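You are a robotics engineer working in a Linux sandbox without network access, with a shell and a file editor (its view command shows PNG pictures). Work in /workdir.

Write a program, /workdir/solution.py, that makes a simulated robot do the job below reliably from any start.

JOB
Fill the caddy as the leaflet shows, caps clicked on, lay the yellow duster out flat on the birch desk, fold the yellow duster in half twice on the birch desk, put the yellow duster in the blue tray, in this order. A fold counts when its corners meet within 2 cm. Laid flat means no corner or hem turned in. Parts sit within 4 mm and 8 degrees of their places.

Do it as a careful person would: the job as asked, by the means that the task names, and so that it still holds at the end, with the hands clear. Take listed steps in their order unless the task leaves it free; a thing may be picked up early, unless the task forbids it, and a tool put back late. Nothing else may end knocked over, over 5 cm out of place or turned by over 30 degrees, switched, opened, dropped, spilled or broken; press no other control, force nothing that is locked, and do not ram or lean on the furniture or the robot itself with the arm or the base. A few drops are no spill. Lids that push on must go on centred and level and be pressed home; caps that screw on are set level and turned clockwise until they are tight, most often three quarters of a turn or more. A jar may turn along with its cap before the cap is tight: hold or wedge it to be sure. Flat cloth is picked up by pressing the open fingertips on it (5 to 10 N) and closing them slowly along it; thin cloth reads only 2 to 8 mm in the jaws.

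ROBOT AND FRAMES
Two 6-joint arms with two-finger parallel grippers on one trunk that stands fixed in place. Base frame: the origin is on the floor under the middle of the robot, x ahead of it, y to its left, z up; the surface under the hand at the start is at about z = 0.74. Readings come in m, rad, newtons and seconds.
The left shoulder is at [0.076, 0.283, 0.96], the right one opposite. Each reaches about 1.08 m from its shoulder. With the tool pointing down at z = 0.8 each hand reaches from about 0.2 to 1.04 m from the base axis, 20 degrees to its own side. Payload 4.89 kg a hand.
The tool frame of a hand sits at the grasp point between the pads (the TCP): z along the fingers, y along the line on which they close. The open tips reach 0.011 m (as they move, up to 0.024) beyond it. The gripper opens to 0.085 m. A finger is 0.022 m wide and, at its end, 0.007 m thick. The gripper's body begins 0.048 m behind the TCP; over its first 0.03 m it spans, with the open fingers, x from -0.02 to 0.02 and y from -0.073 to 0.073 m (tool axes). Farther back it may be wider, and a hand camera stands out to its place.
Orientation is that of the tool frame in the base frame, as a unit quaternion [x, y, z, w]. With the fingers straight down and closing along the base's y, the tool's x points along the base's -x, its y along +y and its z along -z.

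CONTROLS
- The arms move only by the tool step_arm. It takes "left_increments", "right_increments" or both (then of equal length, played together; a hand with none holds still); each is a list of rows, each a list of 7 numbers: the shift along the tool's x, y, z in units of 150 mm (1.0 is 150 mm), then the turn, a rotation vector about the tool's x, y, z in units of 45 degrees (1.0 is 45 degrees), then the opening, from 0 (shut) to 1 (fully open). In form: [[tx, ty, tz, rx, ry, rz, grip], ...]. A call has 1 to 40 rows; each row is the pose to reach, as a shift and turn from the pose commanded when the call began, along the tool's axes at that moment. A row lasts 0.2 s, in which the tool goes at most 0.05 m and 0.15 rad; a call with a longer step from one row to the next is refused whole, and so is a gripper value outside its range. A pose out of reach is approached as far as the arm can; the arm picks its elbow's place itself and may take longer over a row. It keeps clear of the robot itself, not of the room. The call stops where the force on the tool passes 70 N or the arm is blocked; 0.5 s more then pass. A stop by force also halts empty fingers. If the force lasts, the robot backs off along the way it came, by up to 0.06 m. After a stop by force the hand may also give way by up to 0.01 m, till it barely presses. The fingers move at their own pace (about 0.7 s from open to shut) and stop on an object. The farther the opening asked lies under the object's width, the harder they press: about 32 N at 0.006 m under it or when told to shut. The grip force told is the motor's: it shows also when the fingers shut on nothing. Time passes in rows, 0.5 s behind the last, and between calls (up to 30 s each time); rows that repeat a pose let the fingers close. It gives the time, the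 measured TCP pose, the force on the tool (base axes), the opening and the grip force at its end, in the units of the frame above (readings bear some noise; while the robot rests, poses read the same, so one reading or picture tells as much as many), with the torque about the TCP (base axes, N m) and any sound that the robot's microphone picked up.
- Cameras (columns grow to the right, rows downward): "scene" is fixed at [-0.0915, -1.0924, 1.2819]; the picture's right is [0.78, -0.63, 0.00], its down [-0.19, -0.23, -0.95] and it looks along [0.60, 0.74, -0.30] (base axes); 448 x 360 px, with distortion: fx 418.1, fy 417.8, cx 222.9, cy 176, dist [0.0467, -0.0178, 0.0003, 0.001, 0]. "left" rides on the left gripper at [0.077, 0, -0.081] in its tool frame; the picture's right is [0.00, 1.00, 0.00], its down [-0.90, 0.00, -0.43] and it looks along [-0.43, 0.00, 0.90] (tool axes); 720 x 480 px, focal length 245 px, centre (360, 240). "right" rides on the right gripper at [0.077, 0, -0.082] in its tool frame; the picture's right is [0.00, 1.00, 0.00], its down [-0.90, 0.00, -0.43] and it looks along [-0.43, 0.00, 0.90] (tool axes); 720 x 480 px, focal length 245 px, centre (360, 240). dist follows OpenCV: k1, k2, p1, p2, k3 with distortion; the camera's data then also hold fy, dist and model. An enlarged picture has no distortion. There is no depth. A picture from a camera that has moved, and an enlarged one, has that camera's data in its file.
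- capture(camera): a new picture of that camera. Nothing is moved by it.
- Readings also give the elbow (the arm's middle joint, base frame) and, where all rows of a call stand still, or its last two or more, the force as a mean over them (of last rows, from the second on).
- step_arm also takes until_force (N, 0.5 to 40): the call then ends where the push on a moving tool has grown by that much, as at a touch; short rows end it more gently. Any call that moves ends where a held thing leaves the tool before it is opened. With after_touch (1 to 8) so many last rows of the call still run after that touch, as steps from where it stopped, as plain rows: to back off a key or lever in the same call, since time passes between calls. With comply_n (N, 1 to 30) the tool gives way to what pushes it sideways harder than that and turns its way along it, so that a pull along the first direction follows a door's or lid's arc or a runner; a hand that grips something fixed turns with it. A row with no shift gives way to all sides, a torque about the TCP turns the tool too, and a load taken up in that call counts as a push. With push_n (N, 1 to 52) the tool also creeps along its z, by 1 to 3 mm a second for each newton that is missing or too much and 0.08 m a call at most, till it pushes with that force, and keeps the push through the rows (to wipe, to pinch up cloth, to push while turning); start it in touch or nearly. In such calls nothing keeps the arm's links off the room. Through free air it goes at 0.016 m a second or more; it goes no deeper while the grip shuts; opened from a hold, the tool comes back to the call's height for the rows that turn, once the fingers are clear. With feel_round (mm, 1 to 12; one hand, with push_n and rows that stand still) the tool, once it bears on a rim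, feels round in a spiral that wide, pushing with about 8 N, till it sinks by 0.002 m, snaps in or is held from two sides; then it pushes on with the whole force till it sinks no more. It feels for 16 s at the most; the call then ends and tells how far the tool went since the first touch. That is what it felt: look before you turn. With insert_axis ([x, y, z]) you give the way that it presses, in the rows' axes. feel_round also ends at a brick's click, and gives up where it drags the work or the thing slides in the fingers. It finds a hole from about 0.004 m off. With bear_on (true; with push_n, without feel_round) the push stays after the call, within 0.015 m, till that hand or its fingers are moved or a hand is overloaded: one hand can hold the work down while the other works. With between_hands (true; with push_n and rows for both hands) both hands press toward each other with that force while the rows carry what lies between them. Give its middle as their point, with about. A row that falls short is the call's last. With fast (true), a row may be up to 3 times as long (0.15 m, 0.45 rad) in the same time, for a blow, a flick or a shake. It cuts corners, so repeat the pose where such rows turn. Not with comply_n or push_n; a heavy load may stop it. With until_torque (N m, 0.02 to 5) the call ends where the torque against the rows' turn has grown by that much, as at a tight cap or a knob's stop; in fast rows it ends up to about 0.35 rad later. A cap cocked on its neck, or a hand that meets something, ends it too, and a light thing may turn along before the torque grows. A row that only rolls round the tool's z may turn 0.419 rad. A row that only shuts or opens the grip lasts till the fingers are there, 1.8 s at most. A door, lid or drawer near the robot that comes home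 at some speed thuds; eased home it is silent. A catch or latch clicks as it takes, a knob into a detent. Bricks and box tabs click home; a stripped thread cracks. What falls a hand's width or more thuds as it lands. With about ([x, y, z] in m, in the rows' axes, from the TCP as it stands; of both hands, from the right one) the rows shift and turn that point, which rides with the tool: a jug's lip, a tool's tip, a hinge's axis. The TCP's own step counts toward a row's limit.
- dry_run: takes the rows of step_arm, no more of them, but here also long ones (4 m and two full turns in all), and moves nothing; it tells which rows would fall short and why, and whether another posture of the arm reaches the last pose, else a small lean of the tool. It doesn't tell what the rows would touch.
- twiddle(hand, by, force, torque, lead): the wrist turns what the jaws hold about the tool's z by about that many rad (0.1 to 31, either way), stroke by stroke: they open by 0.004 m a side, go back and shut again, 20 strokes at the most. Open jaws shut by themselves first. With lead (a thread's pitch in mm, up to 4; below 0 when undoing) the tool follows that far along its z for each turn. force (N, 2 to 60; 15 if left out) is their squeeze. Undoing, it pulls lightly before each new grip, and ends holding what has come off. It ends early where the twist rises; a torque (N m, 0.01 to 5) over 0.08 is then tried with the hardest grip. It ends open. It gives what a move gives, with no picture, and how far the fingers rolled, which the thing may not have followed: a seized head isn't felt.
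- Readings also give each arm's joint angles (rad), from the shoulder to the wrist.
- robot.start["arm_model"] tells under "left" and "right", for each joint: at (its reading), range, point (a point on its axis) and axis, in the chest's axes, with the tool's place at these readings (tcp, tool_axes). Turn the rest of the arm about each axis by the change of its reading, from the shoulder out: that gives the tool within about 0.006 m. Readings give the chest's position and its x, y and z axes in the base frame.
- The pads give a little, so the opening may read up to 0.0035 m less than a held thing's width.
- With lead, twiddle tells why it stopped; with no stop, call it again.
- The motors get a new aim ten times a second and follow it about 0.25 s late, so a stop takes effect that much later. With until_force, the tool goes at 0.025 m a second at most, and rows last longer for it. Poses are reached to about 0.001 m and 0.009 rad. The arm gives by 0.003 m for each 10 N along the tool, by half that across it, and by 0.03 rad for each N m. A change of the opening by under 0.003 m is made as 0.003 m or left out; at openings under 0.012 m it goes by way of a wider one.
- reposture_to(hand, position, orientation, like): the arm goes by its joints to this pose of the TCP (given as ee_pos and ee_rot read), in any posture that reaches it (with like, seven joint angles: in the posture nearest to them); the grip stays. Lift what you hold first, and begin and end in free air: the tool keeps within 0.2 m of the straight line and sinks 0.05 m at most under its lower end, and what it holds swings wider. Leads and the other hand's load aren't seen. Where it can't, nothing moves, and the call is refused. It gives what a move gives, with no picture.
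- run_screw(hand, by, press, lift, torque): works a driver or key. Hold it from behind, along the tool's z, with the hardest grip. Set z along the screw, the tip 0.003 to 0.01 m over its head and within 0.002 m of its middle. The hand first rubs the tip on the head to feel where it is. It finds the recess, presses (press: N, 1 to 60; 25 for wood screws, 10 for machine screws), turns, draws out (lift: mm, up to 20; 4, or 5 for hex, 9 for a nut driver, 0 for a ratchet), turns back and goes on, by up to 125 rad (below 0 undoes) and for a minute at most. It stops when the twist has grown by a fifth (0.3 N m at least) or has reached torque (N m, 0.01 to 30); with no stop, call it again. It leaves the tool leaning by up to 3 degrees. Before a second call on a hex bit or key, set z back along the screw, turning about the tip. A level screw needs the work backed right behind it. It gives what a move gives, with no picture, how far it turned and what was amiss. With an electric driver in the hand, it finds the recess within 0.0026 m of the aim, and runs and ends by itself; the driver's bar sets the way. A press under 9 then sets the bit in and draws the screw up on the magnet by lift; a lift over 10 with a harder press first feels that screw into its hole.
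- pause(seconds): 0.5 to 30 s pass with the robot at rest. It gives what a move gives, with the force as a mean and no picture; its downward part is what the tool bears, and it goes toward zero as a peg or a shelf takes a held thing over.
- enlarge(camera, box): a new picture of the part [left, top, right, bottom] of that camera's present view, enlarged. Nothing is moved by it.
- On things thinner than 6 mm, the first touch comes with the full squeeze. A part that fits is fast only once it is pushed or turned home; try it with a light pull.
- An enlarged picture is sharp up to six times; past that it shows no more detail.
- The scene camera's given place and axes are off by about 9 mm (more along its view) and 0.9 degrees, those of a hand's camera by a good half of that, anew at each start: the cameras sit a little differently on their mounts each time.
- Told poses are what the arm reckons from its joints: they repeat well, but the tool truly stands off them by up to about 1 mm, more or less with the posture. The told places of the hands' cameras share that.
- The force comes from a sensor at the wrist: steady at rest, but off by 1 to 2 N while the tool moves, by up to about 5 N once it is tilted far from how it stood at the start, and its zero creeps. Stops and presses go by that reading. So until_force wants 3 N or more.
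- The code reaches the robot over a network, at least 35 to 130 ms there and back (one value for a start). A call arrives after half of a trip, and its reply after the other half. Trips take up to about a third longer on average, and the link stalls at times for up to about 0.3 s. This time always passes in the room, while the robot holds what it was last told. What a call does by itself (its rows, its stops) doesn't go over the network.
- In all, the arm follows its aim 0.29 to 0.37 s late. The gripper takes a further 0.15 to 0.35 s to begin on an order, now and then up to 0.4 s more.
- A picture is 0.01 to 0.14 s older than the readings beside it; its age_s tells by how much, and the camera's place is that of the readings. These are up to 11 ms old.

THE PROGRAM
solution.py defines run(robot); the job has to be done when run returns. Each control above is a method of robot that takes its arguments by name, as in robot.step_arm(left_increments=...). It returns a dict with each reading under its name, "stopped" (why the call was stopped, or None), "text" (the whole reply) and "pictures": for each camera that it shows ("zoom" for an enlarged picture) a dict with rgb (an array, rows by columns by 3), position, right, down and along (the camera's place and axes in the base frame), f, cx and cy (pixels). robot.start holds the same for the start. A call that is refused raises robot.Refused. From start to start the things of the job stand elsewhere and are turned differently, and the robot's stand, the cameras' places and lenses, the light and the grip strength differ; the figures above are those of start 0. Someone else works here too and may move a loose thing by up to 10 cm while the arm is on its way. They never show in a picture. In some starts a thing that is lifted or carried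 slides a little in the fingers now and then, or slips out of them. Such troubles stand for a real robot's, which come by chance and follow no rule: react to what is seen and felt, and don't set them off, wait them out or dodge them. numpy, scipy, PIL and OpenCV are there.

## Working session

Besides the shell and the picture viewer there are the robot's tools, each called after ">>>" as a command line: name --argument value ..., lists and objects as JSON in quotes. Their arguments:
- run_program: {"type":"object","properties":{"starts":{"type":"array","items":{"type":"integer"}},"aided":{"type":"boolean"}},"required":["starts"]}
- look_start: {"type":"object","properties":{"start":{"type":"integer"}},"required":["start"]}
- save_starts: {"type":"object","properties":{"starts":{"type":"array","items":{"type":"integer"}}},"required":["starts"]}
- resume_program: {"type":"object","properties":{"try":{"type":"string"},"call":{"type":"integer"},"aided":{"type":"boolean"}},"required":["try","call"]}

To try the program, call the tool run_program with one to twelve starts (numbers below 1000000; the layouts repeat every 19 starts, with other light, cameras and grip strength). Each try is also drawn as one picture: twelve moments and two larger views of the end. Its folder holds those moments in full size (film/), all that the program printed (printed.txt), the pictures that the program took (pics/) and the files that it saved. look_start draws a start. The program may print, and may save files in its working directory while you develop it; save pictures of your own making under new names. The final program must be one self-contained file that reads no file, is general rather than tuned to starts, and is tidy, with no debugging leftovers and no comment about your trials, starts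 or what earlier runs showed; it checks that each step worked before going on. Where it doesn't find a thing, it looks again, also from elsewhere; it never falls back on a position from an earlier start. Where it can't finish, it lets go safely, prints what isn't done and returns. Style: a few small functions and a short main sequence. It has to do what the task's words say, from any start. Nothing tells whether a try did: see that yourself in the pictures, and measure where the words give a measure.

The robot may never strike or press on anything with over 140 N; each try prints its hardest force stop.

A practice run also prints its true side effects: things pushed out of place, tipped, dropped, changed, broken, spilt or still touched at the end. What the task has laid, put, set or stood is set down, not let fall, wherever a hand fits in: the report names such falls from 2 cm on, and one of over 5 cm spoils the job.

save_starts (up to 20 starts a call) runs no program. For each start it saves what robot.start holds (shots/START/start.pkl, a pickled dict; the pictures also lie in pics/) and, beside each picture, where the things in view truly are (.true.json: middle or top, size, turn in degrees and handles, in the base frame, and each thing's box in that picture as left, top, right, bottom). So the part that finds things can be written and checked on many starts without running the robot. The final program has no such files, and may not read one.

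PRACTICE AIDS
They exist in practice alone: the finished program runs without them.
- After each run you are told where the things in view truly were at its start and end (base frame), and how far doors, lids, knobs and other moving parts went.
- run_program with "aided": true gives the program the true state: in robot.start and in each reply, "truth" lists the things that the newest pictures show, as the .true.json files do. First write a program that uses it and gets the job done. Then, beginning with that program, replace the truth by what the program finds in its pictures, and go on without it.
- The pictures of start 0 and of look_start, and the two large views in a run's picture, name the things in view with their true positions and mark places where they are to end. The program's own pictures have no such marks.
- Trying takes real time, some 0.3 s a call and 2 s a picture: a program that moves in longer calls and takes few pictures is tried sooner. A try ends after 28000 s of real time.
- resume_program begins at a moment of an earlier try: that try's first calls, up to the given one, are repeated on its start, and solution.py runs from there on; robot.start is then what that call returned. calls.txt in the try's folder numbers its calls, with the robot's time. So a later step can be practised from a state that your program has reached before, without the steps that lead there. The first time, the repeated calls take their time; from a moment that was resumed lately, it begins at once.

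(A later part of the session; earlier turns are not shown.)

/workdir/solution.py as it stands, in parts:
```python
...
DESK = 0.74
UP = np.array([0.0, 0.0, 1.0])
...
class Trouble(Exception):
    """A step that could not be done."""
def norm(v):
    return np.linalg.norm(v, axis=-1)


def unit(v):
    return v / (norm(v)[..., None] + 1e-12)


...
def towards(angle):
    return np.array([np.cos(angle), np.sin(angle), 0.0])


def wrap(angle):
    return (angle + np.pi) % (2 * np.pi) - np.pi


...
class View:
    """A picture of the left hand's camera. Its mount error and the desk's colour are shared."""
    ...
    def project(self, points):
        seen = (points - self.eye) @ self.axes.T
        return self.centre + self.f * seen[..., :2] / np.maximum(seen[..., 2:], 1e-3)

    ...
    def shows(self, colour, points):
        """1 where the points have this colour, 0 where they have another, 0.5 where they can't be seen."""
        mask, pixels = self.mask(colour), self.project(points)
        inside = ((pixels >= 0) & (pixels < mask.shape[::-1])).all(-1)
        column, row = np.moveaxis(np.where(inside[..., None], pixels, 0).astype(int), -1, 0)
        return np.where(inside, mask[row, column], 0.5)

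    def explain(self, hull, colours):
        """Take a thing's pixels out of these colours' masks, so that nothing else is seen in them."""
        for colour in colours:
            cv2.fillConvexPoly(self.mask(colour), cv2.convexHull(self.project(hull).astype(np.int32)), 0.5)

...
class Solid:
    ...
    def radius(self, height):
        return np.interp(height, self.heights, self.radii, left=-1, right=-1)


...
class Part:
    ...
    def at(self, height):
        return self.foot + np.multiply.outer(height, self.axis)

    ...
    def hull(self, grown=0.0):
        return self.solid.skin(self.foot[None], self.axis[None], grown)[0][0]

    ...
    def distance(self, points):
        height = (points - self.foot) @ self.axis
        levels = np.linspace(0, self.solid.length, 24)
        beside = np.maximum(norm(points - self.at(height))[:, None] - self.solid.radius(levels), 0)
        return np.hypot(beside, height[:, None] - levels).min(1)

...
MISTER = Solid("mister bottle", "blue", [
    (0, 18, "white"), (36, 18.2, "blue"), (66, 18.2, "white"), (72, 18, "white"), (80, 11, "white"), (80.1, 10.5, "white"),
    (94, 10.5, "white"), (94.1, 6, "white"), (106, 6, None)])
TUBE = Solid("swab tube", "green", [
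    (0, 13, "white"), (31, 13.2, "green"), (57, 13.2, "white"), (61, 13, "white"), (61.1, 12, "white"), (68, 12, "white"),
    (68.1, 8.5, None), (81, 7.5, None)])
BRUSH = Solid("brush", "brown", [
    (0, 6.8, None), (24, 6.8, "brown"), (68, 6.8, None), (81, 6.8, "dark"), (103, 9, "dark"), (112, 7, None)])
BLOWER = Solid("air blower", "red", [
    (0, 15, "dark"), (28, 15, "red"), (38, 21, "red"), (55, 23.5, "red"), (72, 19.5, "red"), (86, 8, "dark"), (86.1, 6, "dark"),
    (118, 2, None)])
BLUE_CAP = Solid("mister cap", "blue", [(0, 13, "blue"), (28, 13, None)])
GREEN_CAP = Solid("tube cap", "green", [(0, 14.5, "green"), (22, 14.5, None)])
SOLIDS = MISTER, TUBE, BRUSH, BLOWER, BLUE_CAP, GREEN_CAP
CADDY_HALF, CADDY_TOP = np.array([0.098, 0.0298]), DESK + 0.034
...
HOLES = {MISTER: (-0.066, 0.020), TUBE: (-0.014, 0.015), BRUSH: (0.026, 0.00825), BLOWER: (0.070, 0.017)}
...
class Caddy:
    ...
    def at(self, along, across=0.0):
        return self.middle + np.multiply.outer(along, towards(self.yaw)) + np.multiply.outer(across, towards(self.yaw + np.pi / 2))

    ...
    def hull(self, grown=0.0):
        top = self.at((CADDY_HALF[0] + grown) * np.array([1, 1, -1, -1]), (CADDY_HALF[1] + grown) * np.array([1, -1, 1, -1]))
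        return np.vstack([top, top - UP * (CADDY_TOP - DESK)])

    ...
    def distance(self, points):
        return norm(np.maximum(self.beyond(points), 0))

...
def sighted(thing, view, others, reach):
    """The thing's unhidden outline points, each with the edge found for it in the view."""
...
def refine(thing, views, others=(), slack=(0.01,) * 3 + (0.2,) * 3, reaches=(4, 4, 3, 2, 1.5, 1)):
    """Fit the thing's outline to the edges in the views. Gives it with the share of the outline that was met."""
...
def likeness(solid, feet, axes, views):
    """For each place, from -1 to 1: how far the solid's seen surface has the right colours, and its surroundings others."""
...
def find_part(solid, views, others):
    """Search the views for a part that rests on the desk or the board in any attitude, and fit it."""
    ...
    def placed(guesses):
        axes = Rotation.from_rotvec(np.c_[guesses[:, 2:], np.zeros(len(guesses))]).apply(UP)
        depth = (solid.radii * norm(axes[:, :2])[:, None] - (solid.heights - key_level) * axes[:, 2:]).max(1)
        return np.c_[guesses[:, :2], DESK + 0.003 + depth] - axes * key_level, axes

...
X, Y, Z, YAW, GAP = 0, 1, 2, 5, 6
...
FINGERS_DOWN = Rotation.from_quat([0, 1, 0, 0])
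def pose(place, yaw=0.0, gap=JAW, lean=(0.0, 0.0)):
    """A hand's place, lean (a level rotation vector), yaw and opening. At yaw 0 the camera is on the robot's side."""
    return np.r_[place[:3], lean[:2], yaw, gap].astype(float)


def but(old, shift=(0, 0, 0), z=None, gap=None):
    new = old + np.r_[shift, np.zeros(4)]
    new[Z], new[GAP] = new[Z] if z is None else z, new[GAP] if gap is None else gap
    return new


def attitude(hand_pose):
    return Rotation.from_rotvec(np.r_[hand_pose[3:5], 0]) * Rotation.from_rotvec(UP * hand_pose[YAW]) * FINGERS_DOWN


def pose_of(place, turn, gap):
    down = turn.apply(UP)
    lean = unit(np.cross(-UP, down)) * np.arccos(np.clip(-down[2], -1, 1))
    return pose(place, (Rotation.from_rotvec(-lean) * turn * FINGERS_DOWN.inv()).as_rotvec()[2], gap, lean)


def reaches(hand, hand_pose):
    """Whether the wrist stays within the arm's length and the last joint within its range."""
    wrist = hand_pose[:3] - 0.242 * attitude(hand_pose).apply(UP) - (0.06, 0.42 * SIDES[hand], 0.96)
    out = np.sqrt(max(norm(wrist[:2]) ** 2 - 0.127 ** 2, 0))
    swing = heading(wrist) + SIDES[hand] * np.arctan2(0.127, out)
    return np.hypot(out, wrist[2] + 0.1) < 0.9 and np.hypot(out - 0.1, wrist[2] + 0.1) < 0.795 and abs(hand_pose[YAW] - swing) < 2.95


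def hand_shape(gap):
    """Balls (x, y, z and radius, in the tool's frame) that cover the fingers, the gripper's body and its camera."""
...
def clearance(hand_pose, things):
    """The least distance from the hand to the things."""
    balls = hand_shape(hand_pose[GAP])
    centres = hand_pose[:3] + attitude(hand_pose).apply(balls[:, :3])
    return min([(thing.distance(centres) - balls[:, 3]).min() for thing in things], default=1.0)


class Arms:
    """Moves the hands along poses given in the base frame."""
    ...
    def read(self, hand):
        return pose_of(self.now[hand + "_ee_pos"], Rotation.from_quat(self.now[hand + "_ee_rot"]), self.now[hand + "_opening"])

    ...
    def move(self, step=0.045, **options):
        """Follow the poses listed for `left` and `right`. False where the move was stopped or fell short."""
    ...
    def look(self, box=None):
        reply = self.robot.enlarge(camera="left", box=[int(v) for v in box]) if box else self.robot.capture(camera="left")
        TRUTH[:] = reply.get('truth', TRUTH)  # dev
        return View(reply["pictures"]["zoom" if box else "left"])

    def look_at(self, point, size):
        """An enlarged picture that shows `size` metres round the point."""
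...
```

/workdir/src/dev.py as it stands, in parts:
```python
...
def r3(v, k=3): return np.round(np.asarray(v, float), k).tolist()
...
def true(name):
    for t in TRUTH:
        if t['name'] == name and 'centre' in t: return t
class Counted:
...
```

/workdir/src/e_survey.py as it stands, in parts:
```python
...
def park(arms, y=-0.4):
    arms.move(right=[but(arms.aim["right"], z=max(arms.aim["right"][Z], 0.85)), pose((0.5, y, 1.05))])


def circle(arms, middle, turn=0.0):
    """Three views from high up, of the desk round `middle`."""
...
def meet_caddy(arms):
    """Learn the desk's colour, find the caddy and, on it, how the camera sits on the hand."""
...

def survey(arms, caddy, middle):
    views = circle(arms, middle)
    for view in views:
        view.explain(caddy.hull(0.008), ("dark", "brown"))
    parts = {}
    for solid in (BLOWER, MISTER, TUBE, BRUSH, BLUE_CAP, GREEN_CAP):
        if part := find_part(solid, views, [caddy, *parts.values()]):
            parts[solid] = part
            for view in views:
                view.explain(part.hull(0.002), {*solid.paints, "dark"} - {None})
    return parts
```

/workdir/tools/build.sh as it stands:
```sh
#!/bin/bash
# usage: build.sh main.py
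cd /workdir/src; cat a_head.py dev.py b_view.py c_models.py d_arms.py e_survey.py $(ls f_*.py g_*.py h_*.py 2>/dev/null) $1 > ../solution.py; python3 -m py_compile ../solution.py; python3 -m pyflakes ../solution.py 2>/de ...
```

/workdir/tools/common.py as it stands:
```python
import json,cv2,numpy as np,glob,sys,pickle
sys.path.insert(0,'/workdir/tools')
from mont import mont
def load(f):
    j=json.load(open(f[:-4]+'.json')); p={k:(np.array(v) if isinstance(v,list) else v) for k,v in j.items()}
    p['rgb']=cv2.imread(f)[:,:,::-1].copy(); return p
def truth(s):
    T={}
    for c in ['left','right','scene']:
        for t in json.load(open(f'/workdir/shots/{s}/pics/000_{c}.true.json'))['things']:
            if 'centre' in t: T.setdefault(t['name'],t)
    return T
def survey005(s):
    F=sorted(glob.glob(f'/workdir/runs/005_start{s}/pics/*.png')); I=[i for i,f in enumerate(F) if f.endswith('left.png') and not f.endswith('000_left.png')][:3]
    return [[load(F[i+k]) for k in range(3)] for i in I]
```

View /workdir/view/m.png

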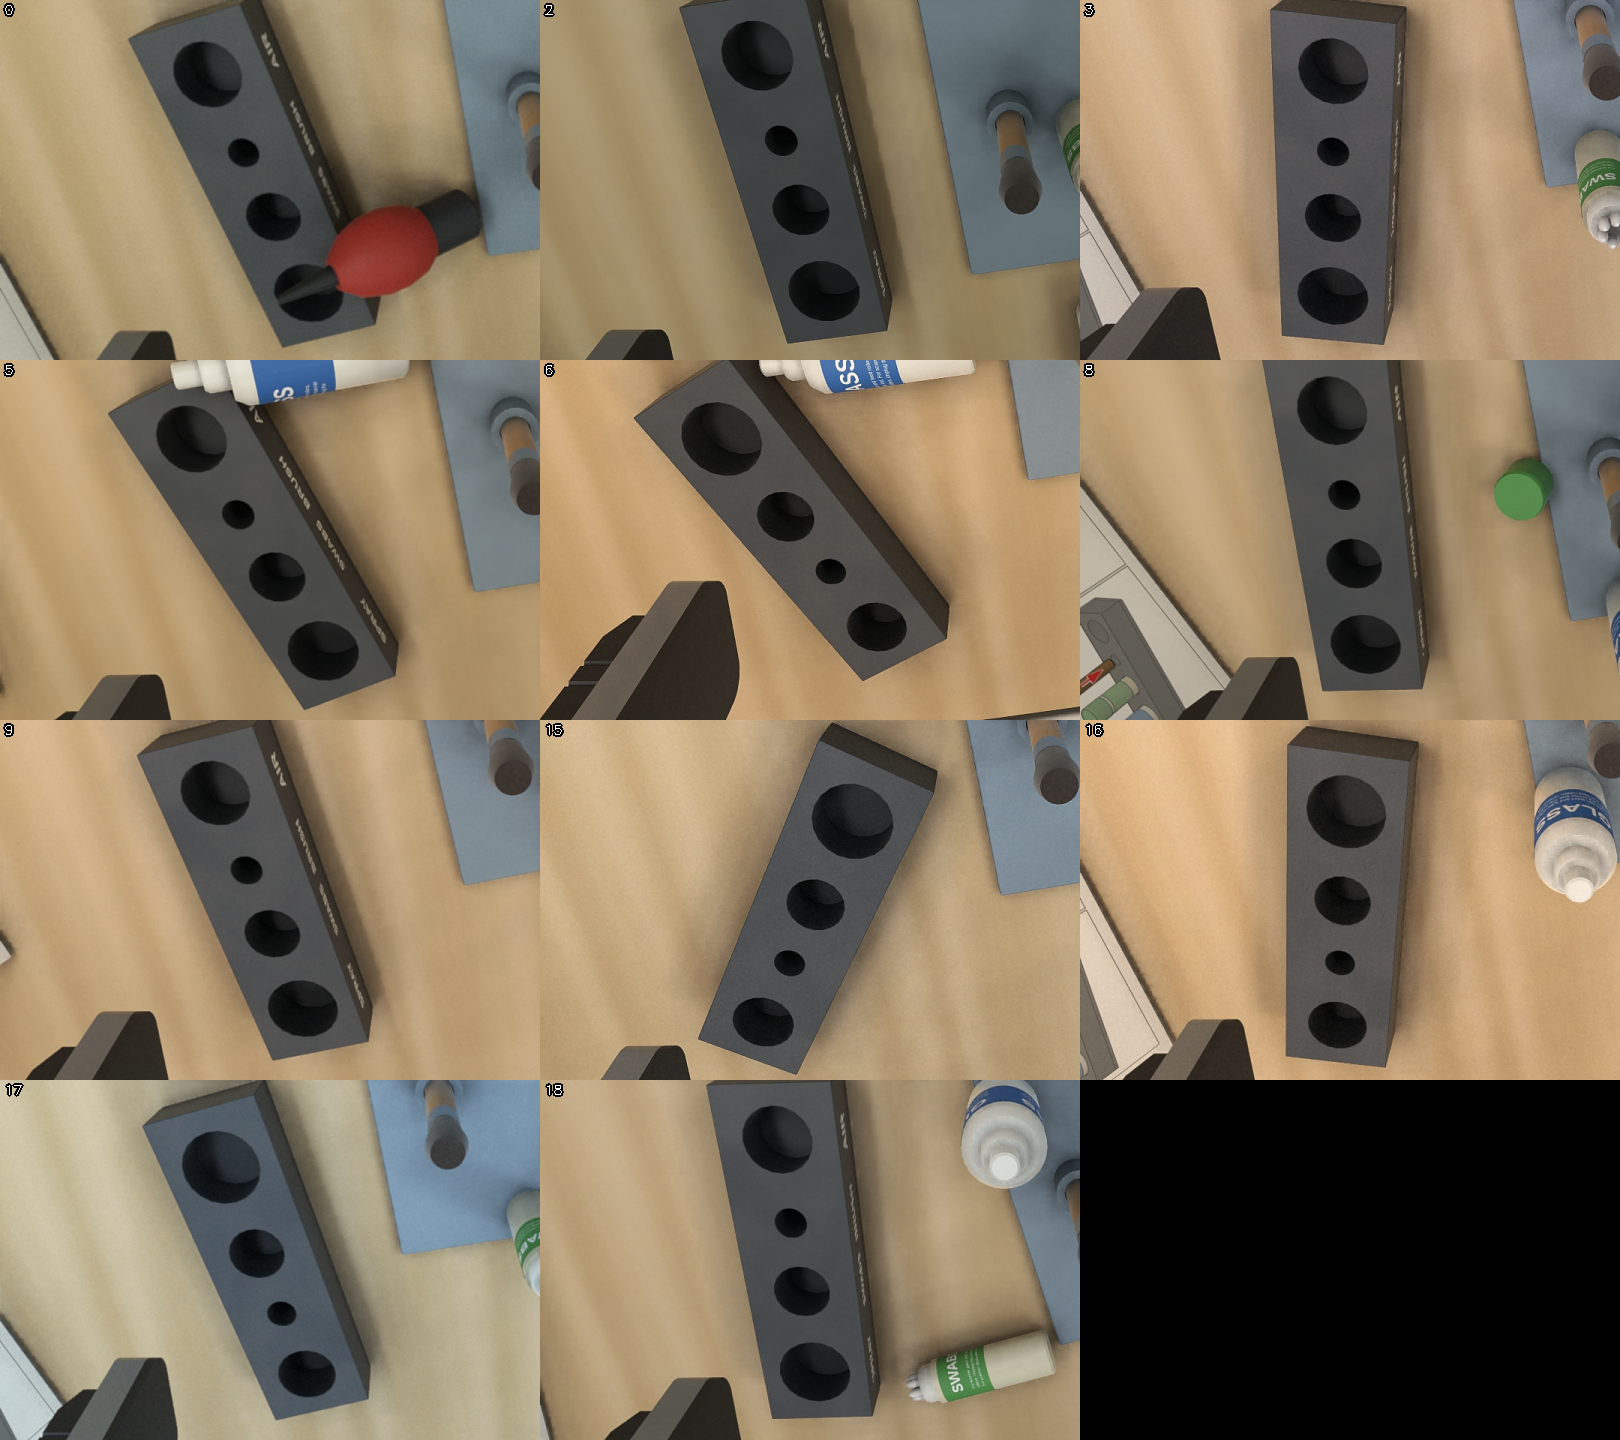

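```bash
cd /workdir; cat > src/f_caddy.py <<'E'
BOARD = DESK + 0.006
FLOOR = DESK + 0.004
CARRY = 0.88
CLOSE = [195, 90, 525, 310]
GRIPS = {MISTER: 0.058, TUBE: 0.049, BRUSH: 0.058, BLOWER: 0.055, BLUE_CAP: 0.017, GREEN_CAP: 0.014}
SEATS = {BLUE_CAP: (MISTER, 0.080), GREEN_CAP: (TUBE, 0.061)}
SPINS = np.linspace(-np.pi, np.pi, 36, endpoint=False)


@dataclass
class Bench:
    """Where the caddy and its parts were last seen."""
    caddy: Caddy
    loose: dict
    placed: dict
    views: list

    def things(self, *but_for):
        return [self.caddy] + [part for solid, part in {**self.loose, **self.placed}.items() if solid not in but_for]


@dataclass
class Fingers:
    """The fingers, as something that hides what lies behind it."""
    hand_pose: np.ndarray

    def holds(self, points):
        x, y, z = np.moveaxis((points - self.hand_pose[:3]) @ attitude(self.hand_pose).as_matrix(), -1, 0)
        return (abs(x) < 0.014) & (abs(y) > self.hand_pose[GAP] / 2 - 0.002) & (z < 0.026)


def tipping(start, end):
    """The least rotation that takes one direction to the other."""
    normal = np.cross(start, end) + (1e-9, 0, 0)
    return Rotation.from_rotvec(unit(normal) * np.arctan2(norm(normal), start @ end))


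def holding(held, foot, axis, spin, gap):
    """The hand's pose at which a part, given in the tool's frame, has this foot and axis."""
    turn = tipping(UP, axis) * Rotation.from_rotvec(UP * spin) * tipping(FINGERS_DOWN.apply(held.axis), UP) * FINGERS_DOWN
    return pose_of(foot - turn.apply(held.foot), turn, gap)


def carried(hand_pose, held):
    return Part(held.solid, hand_pose[:3] + attitude(hand_pose).apply(held.foot), attitude(hand_pose).apply(held.axis))


def in_hand(hand_pose, part):
    back = attitude(hand_pose).inv()
    return Part(part.solid, back.apply(part.foot - hand_pose[:3]), back.apply(part.axis))


def backed(hand_pose, by):
    return but(hand_pose, -by * attitude(hand_pose).apply(UP))


def lifted(hand_pose, z):
    return but(hand_pose, z=max(hand_pose[Z], z))


def room(hand_pose, things, ground):
    """How clear the hand is, up to 12 mm, of the things and the ground, here and on its way in."""
    if norm(hand_pose[3:5]) > 1.0 or not reaches("left", hand_pose) or not reaches("left", but(hand_pose, z=0.96)):
        return -1.0
    balls = hand_shape(hand_pose[GAP])
    above = (hand_pose[Z] + attitude(hand_pose).apply(balls[:, :3])[:, Z] - balls[:, 3]).min() - ground
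    return min(0.012, 3 * (above - 0.001), *(clearance(backed(hand_pose, by), things) for by in (0, 0.03, 0.06)))


def plan_grasp(part, things):
    """The best pose to take a part at, such that the hand can then hold it upright or, if it stands on its head, level."""
    solid, ground, options = part.solid, max(part.hull()[:, Z].min(), DESK), []
    gap = 2 * solid.radii.max() + 0.016
    for lean in (0.0, 0.3, -0.3, 0.55, -0.55) if part.tilt < 0.5 else (0.4, -0.4, 0.65, -0.65, 0.9, -0.9):
        for depth in (0.012, 0.018) if part.tilt > 0.5 else (0.012,):
            axis = np.array([np.sin(lean), 0, -np.cos(lean)])
            held = Part(solid, depth * UP - GRIPS[solid] * axis, axis)
            for spin in SPINS:
                grasp = holding(held, part.foot, part.axis, spin, gap)
                uneven = abs(attitude(grasp).apply([0, 1, 0])[Z])
                if uneven < 0.3:
                    cost = 0.01 * abs(lean) + 0.004 * norm(grasp[3:5]) + 0.01 * uneven + 0.3 * depth + 0.0005 * abs(grasp[YAW])
                    options.append((room(grasp, things, ground) - cost, grasp))
    worth, grasp = max(options, key=lambda option: option[0])
    log('grasp', solid.name, round(worth, 4), r3(grasp), round(room(grasp, things, ground), 4))  # dev
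    return grasp if room(grasp, things, ground) > 0 else None


def plan_spin(held, foot, things, liked):
    """The spin about the upright at which the hand has most room to set the held part's foot there, and that room."""
    gap = 2 * held.solid.radii.max() + 0.012
    worths = [room(holding(held, foot, UP, spin, gap), things, DESK) - 0.002 * abs(wrap(spin - liked)) for spin in SPINS]
    return SPINS[np.argmax(worths)], max(worths)


def settled(part, views, others):
    """A part that is nearly upright stands on the desk or on the board."""
    if part.tilt > 0.13:
        return part
    foot = np.r_[part.middle[:2], BOARD if part.foot[Z] > DESK + 0.003 else DESK]
    return refine(Part(part.solid, foot, UP), views, others, (0.01, 0.01, 0, 0, 0, 0), (3, 2, 1))[0]


def look_closely(arms, bench, solid):
    """Look at a loose part from three sides. Where it isn't there, search the desk again."""
    for attempt in range(4):
        if solid in bench.loose:
            views, middle = [], bench.loose[solid].middle
            for yaw in np.array([1.7, 0, -1.7]) * (1 if arms.aim["left"][YAW] > 0 else -1):
                arms.move(left=[lifted(arms.aim["left"], 0.92), pose((*middle[:2], 0.92), yaw)])
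                views.append(arms.look(CLOSE))
            explain(views, bench.things(solid))
            if part := find_part(solid, views, bench.things(solid)):
                compare('close', part); keep(views, solid, bench)  # dev
                bench.loose[solid] = part = settled(part, views, bench.things(solid))
                compare('settled', part)  # dev
                return part
        survey(arms, bench, attempt)
    raise Trouble(f"the {solid.name} wasn't found")


def take(arms, bench, part):
    """Grasp a part and lift it. Gives it in the tool's frame, or None."""
    solid, grasp = part.solid, plan_grasp(part, bench.things(part.solid))
    if grasp is None:
        raise Trouble(f"there is no room to take the {solid.name}")
    over = backed(grasp, solid.length - GRIPS[solid] + 0.045)
    arms.move(left=[lifted(arms.aim["left"], 0.92), lifted(over, 0.92), over, over])
    view = arms.look(CLOSE)
    log('still', likeness(solid, part.foot[None], part.axis[None], [view]), refine(part, [view], bench.things(solid), reaches=(2, 1))[1])  # dev
    if likeness(solid, part.foot[None], part.axis[None], [view])[0] < 0.1:
        return None
    if not arms.move(left=[grasp], step=0.005, until_force=5):
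        arms.move(left=[backed(arms.aim["left"], 0.004)])
    here = arms.aim["left"]
    if norm(here[:3] - grasp[:3]) < 0.009:
        arms.move(left=[but(here, gap=2 * solid.radius(GRIPS[solid]) + 0.004), but(here, gap=0.0), but(here, gap=0.0)])
        held = in_hand(here, part)
        held = Part(solid, held.foot * (1, 0, 1), unit(held.axis * (1, 0, 1)))
        if grips(arms, solid):
            arms.move(left=[but(here, 0.03 * UP, gap=0.0)], step=0.012)
            del bench.loose[solid]
            return held
    arms.move(left=[but(here, gap=grasp[GAP]), over])
    return None


def grips(arms, solid):
    return arms.now["left_opening"] > 0.8 * solid.radius(GRIPS[solid])


def hover(arms, bench, held, foot, spin, target):
    """Carry the held part to just over `foot`. Gives it as it is then seen in the hand, with the target as it is seen."""
    goal, start = holding(held, foot + 0.012 * UP, UP, spin, 0.0), arms.aim["left"]
    height = max(p[Z] + CARRY - carried(p, held).hull()[:, Z].min() for p in (start, goal))
    if not arms.move(left=[lifted(start, height), lifted(goal, height), goal, goal], step=0.035) or not grips(arms, held.solid):
        return None, target
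    here, view = arms.read("left"), arms.look_at(foot, 0.15)
    part = carried(here, held)
    seen, met = refine(part, [view], [Fingers(here)], (0.004,) * 3 + (0.06,) * 3, (5, 4, 3, 2, 1.2, 0.8))
    others = [Fingers(here), seen] + [thing for thing in bench.things() if thing is not target]
    moved, fits = refine(target, [view], others, (0.004, 0.004, 0, 0, 0, 0.04), (5, 4, 3, 2, 1.2, 0.8))
    compare('reckoned', part); compare(f'in hand {met:.2f}', seen); compare('target was', target); compare(f'target {fits:.2f}', moved); picture(view, 'hover', [seen, moved], others[:1])  # dev
    return in_hand(here, seen), moved


def release(arms, solid):
    opened = but(arms.aim["left"], gap=2 * solid.radii.max() + 0.012)
    away = backed(opened, solid.length - GRIPS[solid] + 0.03)
    arms.move(left=[opened, opened, away, lifted(away, 0.92)], step=0.03)


def free_spot(bench, held):
    """The nearest bare place on the desk where the held part can be stood, and the hand's spin there."""
    spots = np.stack(np.meshgrid(np.arange(0.5, 0.76, 0.02), np.arange(0.1, 0.7, 0.02), [DESK]), -1).reshape(-1, 3)
    ring = spots[:, None] + np.array([0.035 * towards(angle) for angle in SPINS[::4]] + [np.zeros(3)])
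    bare = np.max([view.shows("birch", ring) for view in bench.views], axis=0).min(1) == 1
    distances = np.min([thing.distance(spots + 0.02 * UP) for thing in bench.things()], axis=0)
    worths = np.minimum(distances, 0.1) - 0.1 * norm(spots - bench.caddy.middle) - ~bare
    for foot in spots[np.argsort(-worths)[:10]]:
        spin, worth = plan_spin(held, foot, bench.things(), 0.0)
        if worth > 0:
            break
    return foot, spin


def stand_up(arms, bench, held):
    foot, spin = free_spot(bench, held)
    log('spot', r3(foot), spin)  # dev
    held, _ = hover(arms, bench, held, foot, spin, bench.caddy)
    if held:
        arms.move(left=[holding(held, foot + 0.012 * UP, UP, spin, 0.0)])
        arms.move(left=[holding(held, foot - 0.008 * UP, UP, spin, 0.0)], step=0.002, until_force=3)
        bench.loose[held.solid] = Part(held.solid, foot, UP)
        release(arms, held.solid)


def fit_in(arms, bench, held):
    """Put the held part into its hole or, if it is a cap, press it onto its bottle."""
    solid = held.solid
    owner, seat = SEATS.get(solid, (None, 0))
    home = lambda target: target.at(seat) if owner else np.r_[target.at(HOLES[solid][0])[:2], FLOOR]
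    target, depth = (bench.placed[owner], owner.length - seat) if owner else (bench.caddy, CADDY_TOP - FLOOR)
    spin, _ = plan_spin(held, home(target), bench.things(), bench.caddy.yaw + np.pi)
    held, target = hover(arms, bench, held, home(target) + depth * UP, spin, target)
    if held is None:
        return
    goal = holding(held, home(target), UP, spin, 0.0)
    arms.move(left=[but(goal, (depth + 0.005) * UP)], step=0.01)
    arms.move(left=[but(goal, -0.004 * UP)], step=0.003, until_force=4)
    log('SHORT', solid.name, round(1000 * (arms.aim['left'][Z] - goal[Z]), 1))  # dev
    if owner or arms.aim["left"][Z] > goal[Z] + 0.006:
        down = attitude(goal).inv().apply(-UP).tolist()
        arms.move(left=[arms.aim["left"]] * 3, push_n=30 if owner else 10, feel_round=4, insert_axis=down)
        log('SHORT', solid.name, round(1000 * (arms.aim['left'][Z] - goal[Z]), 1), arms.now['text'][-300:])  # dev
    release(arms, solid)
    bench.placed[solid] = Part(solid, home(target), UP)
    picture(arms.look(CLOSE), 'done', [bench.placed[solid]]); compare('placed', bench.placed[solid])  # dev


def fill_caddy(arms, bench):
    for solid in SOLIDS:
        for attempt in range(3):
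            if solid in bench.loose and bench.loose[solid].tilt < 0.5:
                break
            part = look_closely(arms, bench, solid)
            if part.tilt > 0.5 and (held := take(arms, bench, part)):
                stand_up(arms, bench, held)
    for solid in (MISTER, TUBE, BLUE_CAP, GREEN_CAP, BRUSH, BLOWER):
        for attempt in range(4):
            part = look_closely(arms, bench, solid)
            if held := take(arms, bench, part):
                (stand_up if part.tilt > 0.5 else fit_in)(arms, bench, held)
            if solid in bench.placed:
                break


E
python3 - <<'E'
s=open('/workdir/src/e_survey.py').read()
i=s.index('def survey')
s=s[:i]+'''def explain(views, things):
    for view in views:
        for thing in things:
            if isinstance(thing, Caddy):
                view.explain(thing.hull(0.006), ("dark", "brown"))
            else:
                view.explain(thing.hull(0.002), {*thing.solid.paints, "dark"} - {None})


def survey(arms, bench, attempt=0):
    """Find all parts that are not yet in the caddy; each attempt looks from elsewhere."""
    views = bench.views = circle(arms, ((0.59, 0.41), (0.57, 0.3), (0.6, 0.52), (0.66, 0.4))[attempt], 0.4 * (attempt % 2))
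    bench.loose.clear()
    explain(views, bench.things())
    for solid in (BLOWER, MISTER, TUBE, BRUSH, BLUE_CAP, GREEN_CAP):
        if solid not in bench.placed and (part := find_part(solid, views, bench.things())):
            bench.loose[solid] = part
            explain(views, [part])
            compare('survey', part)  # dev


'''
open('/workdir/src/e_survey.py','w').write(s)
E
cat >> src/dev.py <<'E'
NAMES = {'mister bottle': 'mister bottle', 'swab tube': 'swab tube', 'brush': 'dusting brush', 'air blower': 'air blower', 'mister cap': 'mister cap', 'tube cap': 'tube cap'}
def compare(tag, thing):
    if isinstance(thing, Caddy):
        t = true('cleaning caddy'); log('CMP', tag, 'caddy', r3(thing.middle), t and r3((thing.middle[:2] - t['centre'][:2]) * 1e3, 1), t and round(np.degrees(wrap(thing.yaw - np.radians(t['yaw']))), 1))
    else:
        t = true(NAMES[thing.solid.name]); log('CMP', tag, thing.solid.name, r3(thing.middle), t and r3((thing.middle - t['centre']) * 1e3, 1), 'tilt', round(np.degrees(thing.tilt)), t and t['tilt'])
def picture(view, tag, things, others=()):
    im = np.clip(view.rgb[:, :, ::-1], 0, 255).astype(np.uint8).copy()
    for t in things:
        s = sighted(t, view, [o for o in [*things, *others] if o is not t], 0.001)
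        if s:
            for u in view.project(s[1]): cv2.circle(im, tuple(u.astype(int)), 1, (0, 255, 255), -1)
    SEEN[0] += 1; cv2.imwrite(f'p{SEEN[0]:02d}_{tag}.jpg', im)
def keep(views, solid, bench):
    SEEN[0] += 1; pickle.dump(dict(views=[(np.clip(v.rgb, 0, 255).astype(np.uint8), v.told_eye, v.told_axes, v.f, v.centre) for v in views], mount=View.mount, birch=View.birch, solid=solid.name, truth=list(TRUTH)), open(f'v{SEEN[0]:02d}.pkl', 'wb'))
E
cat > src/x3.py <<'E'
def run(robot):
    arms = Arms(Counted(robot)); park(arms)
    try:
        bench = Bench(meet_caddy(arms), {}, {}, []); compare('first', bench.caddy); log('MOUNT', View.mount.tolist(), View.birch.tolist())
        survey(arms, bench)
        fill_caddy(arms, bench)
    except Trouble as trouble:
        log('TROUBLE', trouble)
    except Exception:
        import traceback; log(traceback.format_exc())
E
tools/build.sh x3.py
cat > tools/t_grasp.py <<'E'
import sys; sys.path.insert(0,'/workdir/tools')
from common import *
import os; os.chdir('/tmp')
exec(open('/workdir/solution.py').read())
def log(*a): print(*a)
import time
for s in map(int,sys.argv[1:]):
    T=truth(s); c=T['cleaning caddy']; cad=Caddy(np.r_[c['centre'][:2],CADDY_TOP],np.radians(c['yaw'])); P={}
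    for so in SOLIDS:
        t=T[NAMES[so.name]]; a=np.radians(t['tilt']); d=unit(np.array(t['centre'])*(1,1,0)-np.array(T['bottle board']['centre'])*(1,1,0)); ax=UP*np.cos(a)+d*np.sin(a)
        P[so]=Part(so,np.array(t['centre'])-ax*so.length/2,ax)
    b=Bench(cad,P,{},[]); print('==',s); t0=time.time()
    for so in (MISTER,TUBE,BLUE_CAP,GREEN_CAP,BRUSH,BLOWER):
        plan_grasp(P[so],b.things(so)); del P[so]
    print(time.time()-t0)
E
python3 tools/t_grasp.py 0 2 6 8 16 15
```

```text
== 0
grasp mister bottle 0.0084 [0.485, 0.463, 0.816, 0.0, -0.0, 0.0, 0.052] 0.012
grasp swab tube 0.0084 [0.562, 0.533, 0.806, 0.0, -0.0, 0.0, 0.042] 0.012
grasp mister cap 0.0084 [0.477, 0.529, 0.775, 0.0, -0.0, 0.0, 0.042] 0.012
grasp tube cap 0.0064 [0.454, 0.396, 0.769, 0.209, -0.301, 0.524, 0.045] 0.012
grasp brush 0.0084 [0.597, 0.462, 0.816, 0.0, -0.0, 0.0, 0.034] 0.012
grasp air blower -0.0003 [0.694, 0.531, 0.792, -0.352, 0.503, 0.226, 0.063] 0.012
0.8173007965087891
== 2
grasp mister bottle -0.0028 [0.553, 0.556, 0.766, -0.92, 0.036, 1.56, 0.052] 0.012
grasp swab tube 0.0084 [0.559, 0.375, 0.806, 0.0, -0.0, 0.0, 0.042] 0.012
grasp mister cap 0.0083 [0.488, 0.411, 0.775, 0.0, 0.0, 0.175, 0.042] 0.012
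grasp tube cap 0.0082 [0.468, 0.359, 0.772, 0.0, -0.0, -0.349, 0.045] 0.012
grasp brush 0.0084 [0.597, 0.362, 0.816, 0.0, -0.0, 0.0, 0.034] 0.012
grasp air blower 0.0084 [0.505, 0.296, 0.813, 0.0, -0.0, 0.0, 0.063] 0.012
0.7867565155029297
== 6
grasp mister bottle -0.0067 [0.719, 0.369, 0.773, 0.069, 0.677, 0.095, 0.052] 0.0117
grasp swab tube -0.0061 [0.554, 0.532, 0.768, -0.67, 0.04, 1.553, 0.042] 0.012
grasp mister cap 0.0084 [0.53, 0.446, 0.775, 0.0, -0.0, 0.0, 0.042] 0.012
grasp tube cap 0.008 [0.481, 0.375, 0.772, 0.0, 0.0, 0.873, 0.045] 0.012
grasp brush 0.0084 [0.597, 0.362, 0.816, 0.0, -0.0, 0.0, 0.034] 0.012
grasp air blower 0.0084 [0.474, 0.311, 0.813, 0.0, -0.0, 0.0, 0.063] 0.012
0.665696382522583
== 8
grasp mister bottle 0.0084 [0.592, 0.502, 0.816, 0.0, -0.0, 0.0, 0.052] 0.012
grasp swab tube 0.0084 [0.555, 0.403, 0.806, 0.0, -0.0, 0.0, 0.042] 0.012
grasp mister cap -0.0058 [0.475, 0.548, 0.767, -0.582, -0.298, -1.061, 0.042] 0.012
grasp tube cap 0.005 [0.65, 0.419, 0.768, -0.019, 0.261, 2.967, 0.045] 0.0117
grasp brush 0.0084 [0.597, 0.412, 0.816, 0.0, -0.0, 0.0, 0.034] 0.012
grasp air blower 0.0084 [0.505, 0.346, 0.813, 0.0, -0.0, 0.0, 0.063] 0.012
0.8314952850341797
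== 16
grasp mister bottle 0.0082 [0.667, 0.418, 0.816, 0.0, 0.0, 0.349, 0.052] 0.012
grasp swab tube 0.0084 [0.575, 0.449, 0.806, 0.0, -0.0, 0.0, 0.042] 0.012
grasp mister cap -0.0082 [0.471, 0.416, 0.767, -0.295, -0.604, -0.379, 0.042] 0.0096
grasp tube cap 0.0005 [0.604, 0.372, 0.771, 0.0, -0.3, -0.0, 0.045] 0.0083
grasp brush 0.0084 [0.647, 0.362, 0.816, 0.0, -0.0, 0.0, 0.034] 0.012
grasp air blower 0.0084 [0.522, 0.272, 0.813, 0.0, -0.0, 0.0, 0.063] 0.012
0.8121979236602783
== 15
grasp mister bottle -0.0021 [0.719, 0.302, 0.765, 0.299, 0.871, -0.344, 0.052] 0.012
grasp swab tube 0.0084 [0.529, 0.411, 0.806, 0.0, -0.0, 0.0, 0.042] 0.012
grasp mister cap 0.0062 [0.515, 0.476, 0.771, -0.334, -0.101, -1.222, 0.042] 0.012
grasp tube cap 0.007 [0.451, 0.346, 0.769, 0.05, -0.31, 0.175, 0.045] 0.012
grasp brush 0.0084 [0.597, 0.362, 0.816, 0.0, -0.0, 0.0, 0.034] 0.012
grasp air blower -0.0026 [0.478, 0.178, 0.771, 0.773, -0.312, -1.929, 0.063] 0.012
0.7042868137359619
```

>>> run_program --starts '[7,0,6,8]' --aided true

```text
start 7: the program ran to its end; ended at 354 s after 140 calls; force stops 0; side effects: none; picture: runs/016_start7/film.png
truly, at the start (base frame, m): cleaning caddy middle [0.778, 0.483, 0.757], turned 82.0 degrees; mister bottle middle [0.633, 0.352, 0.799], turned -88.0 degrees; swab tube middle [0.588, 0.4, 0.786], turned -148.0 degrees; dusting brush middle [0.631, 0.418, 0.802], turned -88.0 degrees; air blower middle [0.508, 0.354, 0.805], turned 151.0 degrees; mister cap middle [0.603, 0.48, 0.76], turned -17.0 degrees; tube cap middle [0.528, 0.459, 0.757], turned -33.0 degrees; yellow duster middle [0.747, 0.082, 0.762], its own corners [[0.686, 0.077, 0.754], [0.657, 0.131, 0.747], [0.818, 0.032, 0.758], [0.862, -0.002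, 0.742]], 20% lying open; birch desk top [0.849, 0.087, 0.74], turned 90.0 degrees; blue tray top [0.677, -0.312, 0.744], turned -98.0 degrees; bottle board middle [0.583, 0.416, 0.754], turned -88.0 degrees; blue tray middle [0.677, -0.312, 0.754], turned -98.0 degrees; caddy leaflet middle [1.058, 0.318, 0.873], turned -106.0 degrees
truly, at the end (base frame, m): cleaning caddy middle [0.779, 0.483, 0.757], turned 80.0 degrees; mister bottle middle [0.768, 0.418, 0.798], turned -153.0 degrees; swab tube middle [0.777, 0.47, 0.785], turned 115.0 degrees; dusting brush middle [0.711, 0.49, 0.748], turned 139.0 degrees; air blower middle [0.777, 0.517, 0.802], turned 56.0 degrees; mister cap middle [0.77, 0.422, 0.848], turned -102.0 degrees; tube cap middle [0.731, 0.547, 0.751], turned -171.0 degrees; yellow duster middle [0.747, 0.082, 0.762], its own corners [[0.686, 0.077, 0.754], [0.657, 0.131, 0.747], [0.818, 0.032, 0.758], [0.862, -0.002, 0.742]], 20% lying open; birch desk top [0.849, 0.087, 0.74], turned 90.0 degrees; blue tray top [0.677, -0.312, 0.744], turned -98.0 degrees; bottle board middle [0.583, 0.413, 0.754], turned -89.0 degrees; blue tray middle [0.677, -0.312, 0.754], turned -98.0 degrees; caddy leaflet middle [1.058, 0.318, 0.873], turned -106.0 degrees; orange power lead middle [0.829, 0.938, 0.743]; orange power plug middle [0.945, 0.911, 0.747], turned -90.0 degrees

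start 0: the program ran to its end; ended at 357 s after 144 calls; force stops 0; side effects: none; picture: runs/016_start0/film.png
truly, at the start (base frame, m): cleaning caddy middle [0.747, 0.487, 0.757], turned -83.0 degrees; mister bottle middle [0.485, 0.463, 0.799], turned -169.0 degrees; swab tube middle [0.562, 0.533, 0.786], turned -172.0 degrees; dusting brush middle [0.597, 0.462, 0.802], turned -90.0 degrees; air blower middle [0.691, 0.528, 0.784], turned 111.0 degrees; mister cap middle [0.477, 0.529, 0.76], turned -55.0 degrees; tube cap middle [0.458, 0.399, 0.755], turned -103.0 degrees; yellow duster middle [0.721, 0.159, 0.758], its own corners [[0.677, 0.141, 0.741], [0.635, 0.211, 0.764], [0.811, 0.152, 0.744], [0.834, 0.077, 0.742]], 21% lying open; blue tray top [0.586, -0.22, 0.744], turned -91.0 degrees; blue tray middle [0.586, -0.22, 0.754], turned -91.0 degrees; bottle board middle [0.549, 0.462, 0.754], turned -90.0 degrees
truly, at the end (base frame, m): cleaning caddy middle [0.745, 0.492, 0.757], turned -84.0 degrees; mister bottle middle [0.737, 0.557, 0.798], turned -68.0 degrees; swab tube middle [0.744, 0.506, 0.785], turned -68.0 degrees; dusting brush middle [0.749, 0.47, 0.801], turned 18.0 degrees; air blower middle [0.749, 0.442, 0.82], turned -139.0 degrees; mister cap middle [0.738, 0.553, 0.848], turned 45.0 degrees; tube cap middle [0.744, 0.506, 0.828], turned -3.0 degrees; yellow duster middle [0.721, 0.159, 0.758], its own corners [[0.677, 0.141, 0.741], [0.635, 0.211, 0.764], [0.811, 0.152, 0.744], [0.834, 0.077, 0.742]], 21% lying open; birch desk top [0.799, 0.137, 0.74], turned 90.0 degrees; blue tray top [0.586, -0.22, 0.744], turned -91.0 degrees; bottle board middle [0.549, 0.463, 0.754], turned -90.0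 degrees; caddy leaflet middle [1.03, 0.411, 0.873], turned -88.0 degrees; blue tray middle [0.586, -0.22, 0.754], turned -91.0 degrees

start 6: the program ran to its end; ended at 403 s after 170 calls; force stops 0; side effects: none; picture: runs/016_start6/film.png
truly, at the start (base frame, m): cleaning caddy middle [0.758, 0.46, 0.757], turned 112.0 degrees; mister bottle middle [0.703, 0.37, 0.759], turned 88.0 degrees; swab tube middle [0.553, 0.512, 0.754], turned -173.0 degrees; dusting brush middle [0.597, 0.362, 0.802], turned -90.0 degrees; air blower middle [0.474, 0.311, 0.805], turned -14.0 degrees; mister cap middle [0.53, 0.446, 0.76], turned -17.0 degrees; tube cap middle [0.481, 0.375, 0.757], turned -70.0 degrees; yellow duster middle [0.724, 0.045, 0.76], its own corners [[0.675, 0.017, 0.741], [0.638, 0.107, 0.756], [0.791, 0.02, 0.741], [0.815, -0.056, 0.741]], 22% lying open; birch desk top [0.799, 0.037, 0.74], turned 90.0 degrees; blue tray top [0.559, -0.325, 0.744], turned -89.0 degrees; blue tray middle [0.559, -0.325, 0.754], turned -89.0 degrees; bottle board middle [0.549, 0.362, 0.754], turned -90.0 degrees
truly, at the end (base frame, m): cleaning caddy middle [0.758, 0.458, 0.757], turned 111.0 degrees; mister bottle middle [0.782, 0.396, 0.798], turned 60.0 degrees; swab tube middle [0.764, 0.446, 0.785], turned -144.0 degrees; dusting brush middle [0.749, 0.482, 0.801], turned -158.0 degrees; air blower middle [0.882, 0.705, 0.763], turned 89.0 degrees; mister cap middle [0.783, 0.401, 0.848], turned -31.0 degrees; tube cap middle [0.764, 0.446, 0.828], turned 180.0 degrees; yellow duster middle [0.724, 0.045, 0.76], its own corners [[0.675, 0.017, 0.741], [0.638, 0.107, 0.756], [0.791, 0.02, 0.741], [0.815, -0.056, 0.741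]], 22% lying open; birch desk top [0.799, 0.037, 0.74], turned 90.0 degrees; blue tray top [0.559, -0.325, 0.744], turned -89.0 degrees; bottle board middle [0.549, 0.362, 0.754], turned -90.0 degrees; blue tray middle [0.559, -0.325, 0.754], turned -89.0 degrees; orange power lead middle [0.779, 0.888, 0.743]; orange power plug middle [0.895, 0.861, 0.747], turned -90.0 degrees; caddy leaflet middle [1.052, 0.259, 0.873], turned -86.0 degrees

start 8: the program ran to its end; ended at 328 s after 131 calls; force stops 0; side effects: none; picture: runs/016_start8/film.png
truly, at the start (base frame, m): cleaning caddy middle [0.741, 0.424, 0.757], turned -99.0 degrees; mister bottle middle [0.592, 0.502, 0.799], turned -19.0 degrees; swab tube middle [0.555, 0.403, 0.786], turned -135.0 degrees; dusting brush middle [0.597, 0.412, 0.802], turned -90.0 degrees; air blower middle [0.505, 0.346, 0.805], turned -90.0 degrees; mister cap middle [0.481, 0.536, 0.753], turned -14.0 degrees; tube cap middle [0.646, 0.419, 0.754], turned 15.0 degrees; yellow duster middle [0.71, 0.111, 0.757], its own corners [[0.661, 0.079, 0.741], [0.608, 0.144, 0.755], [0.796, 0.129, 0.741], [0.833, 0.045, 0.741]], 27% lying open; birch desk top [0.799, 0.087, 0.74], turned 90.0 degrees; blue tray top [0.625, -0.309, 0.744], turned -80.0 degrees; blue tray middle [0.625, -0.309, 0.754], turned -80.0 degrees; bottle board middle [0.549, 0.412, 0.754], turned -90.0 degrees
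truly, at the end (base frame, m): cleaning caddy middle [0.742, 0.428, 0.757], turned -102.0 degrees; mister bottle middle [0.756, 0.493, 0.798], turned 60.0 degrees; swab tube middle [0.746, 0.442, 0.785], turned -51.0 degrees; dusting brush middle [0.737, 0.407, 0.801], turned -2.0 degrees; air blower middle [0.734, 0.379, 0.82], turned -11.0 degrees; mister cap middle [0.838, 0.742, 0.753], turned 81.0 degrees; tube cap middle [0.746, 0.442, 0.828], turned -72.0 degrees; yellow duster middle [0.71, 0.111, 0.757], its own corners [[0.661, 0.079, 0.741], [0.608, 0.144, 0.755], [0.796, 0.129, 0.741], [0.833, 0.045, 0.741]], 27% lying open; birch desk top [0.799, 0.087, 0.74], turned 90.0 degrees; blue tray top [0.625, -0.309, 0.744], turned -80.0 degrees; bottle board middle [0.549, 0.412, 0.754], turned -90.0 degrees; caddy leaflet middle [0.995, 0.35, 0.873], turned -76.0 degrees; blue tray middle [0.625, -0.309, 0.754], turned -80.0 degrees
```

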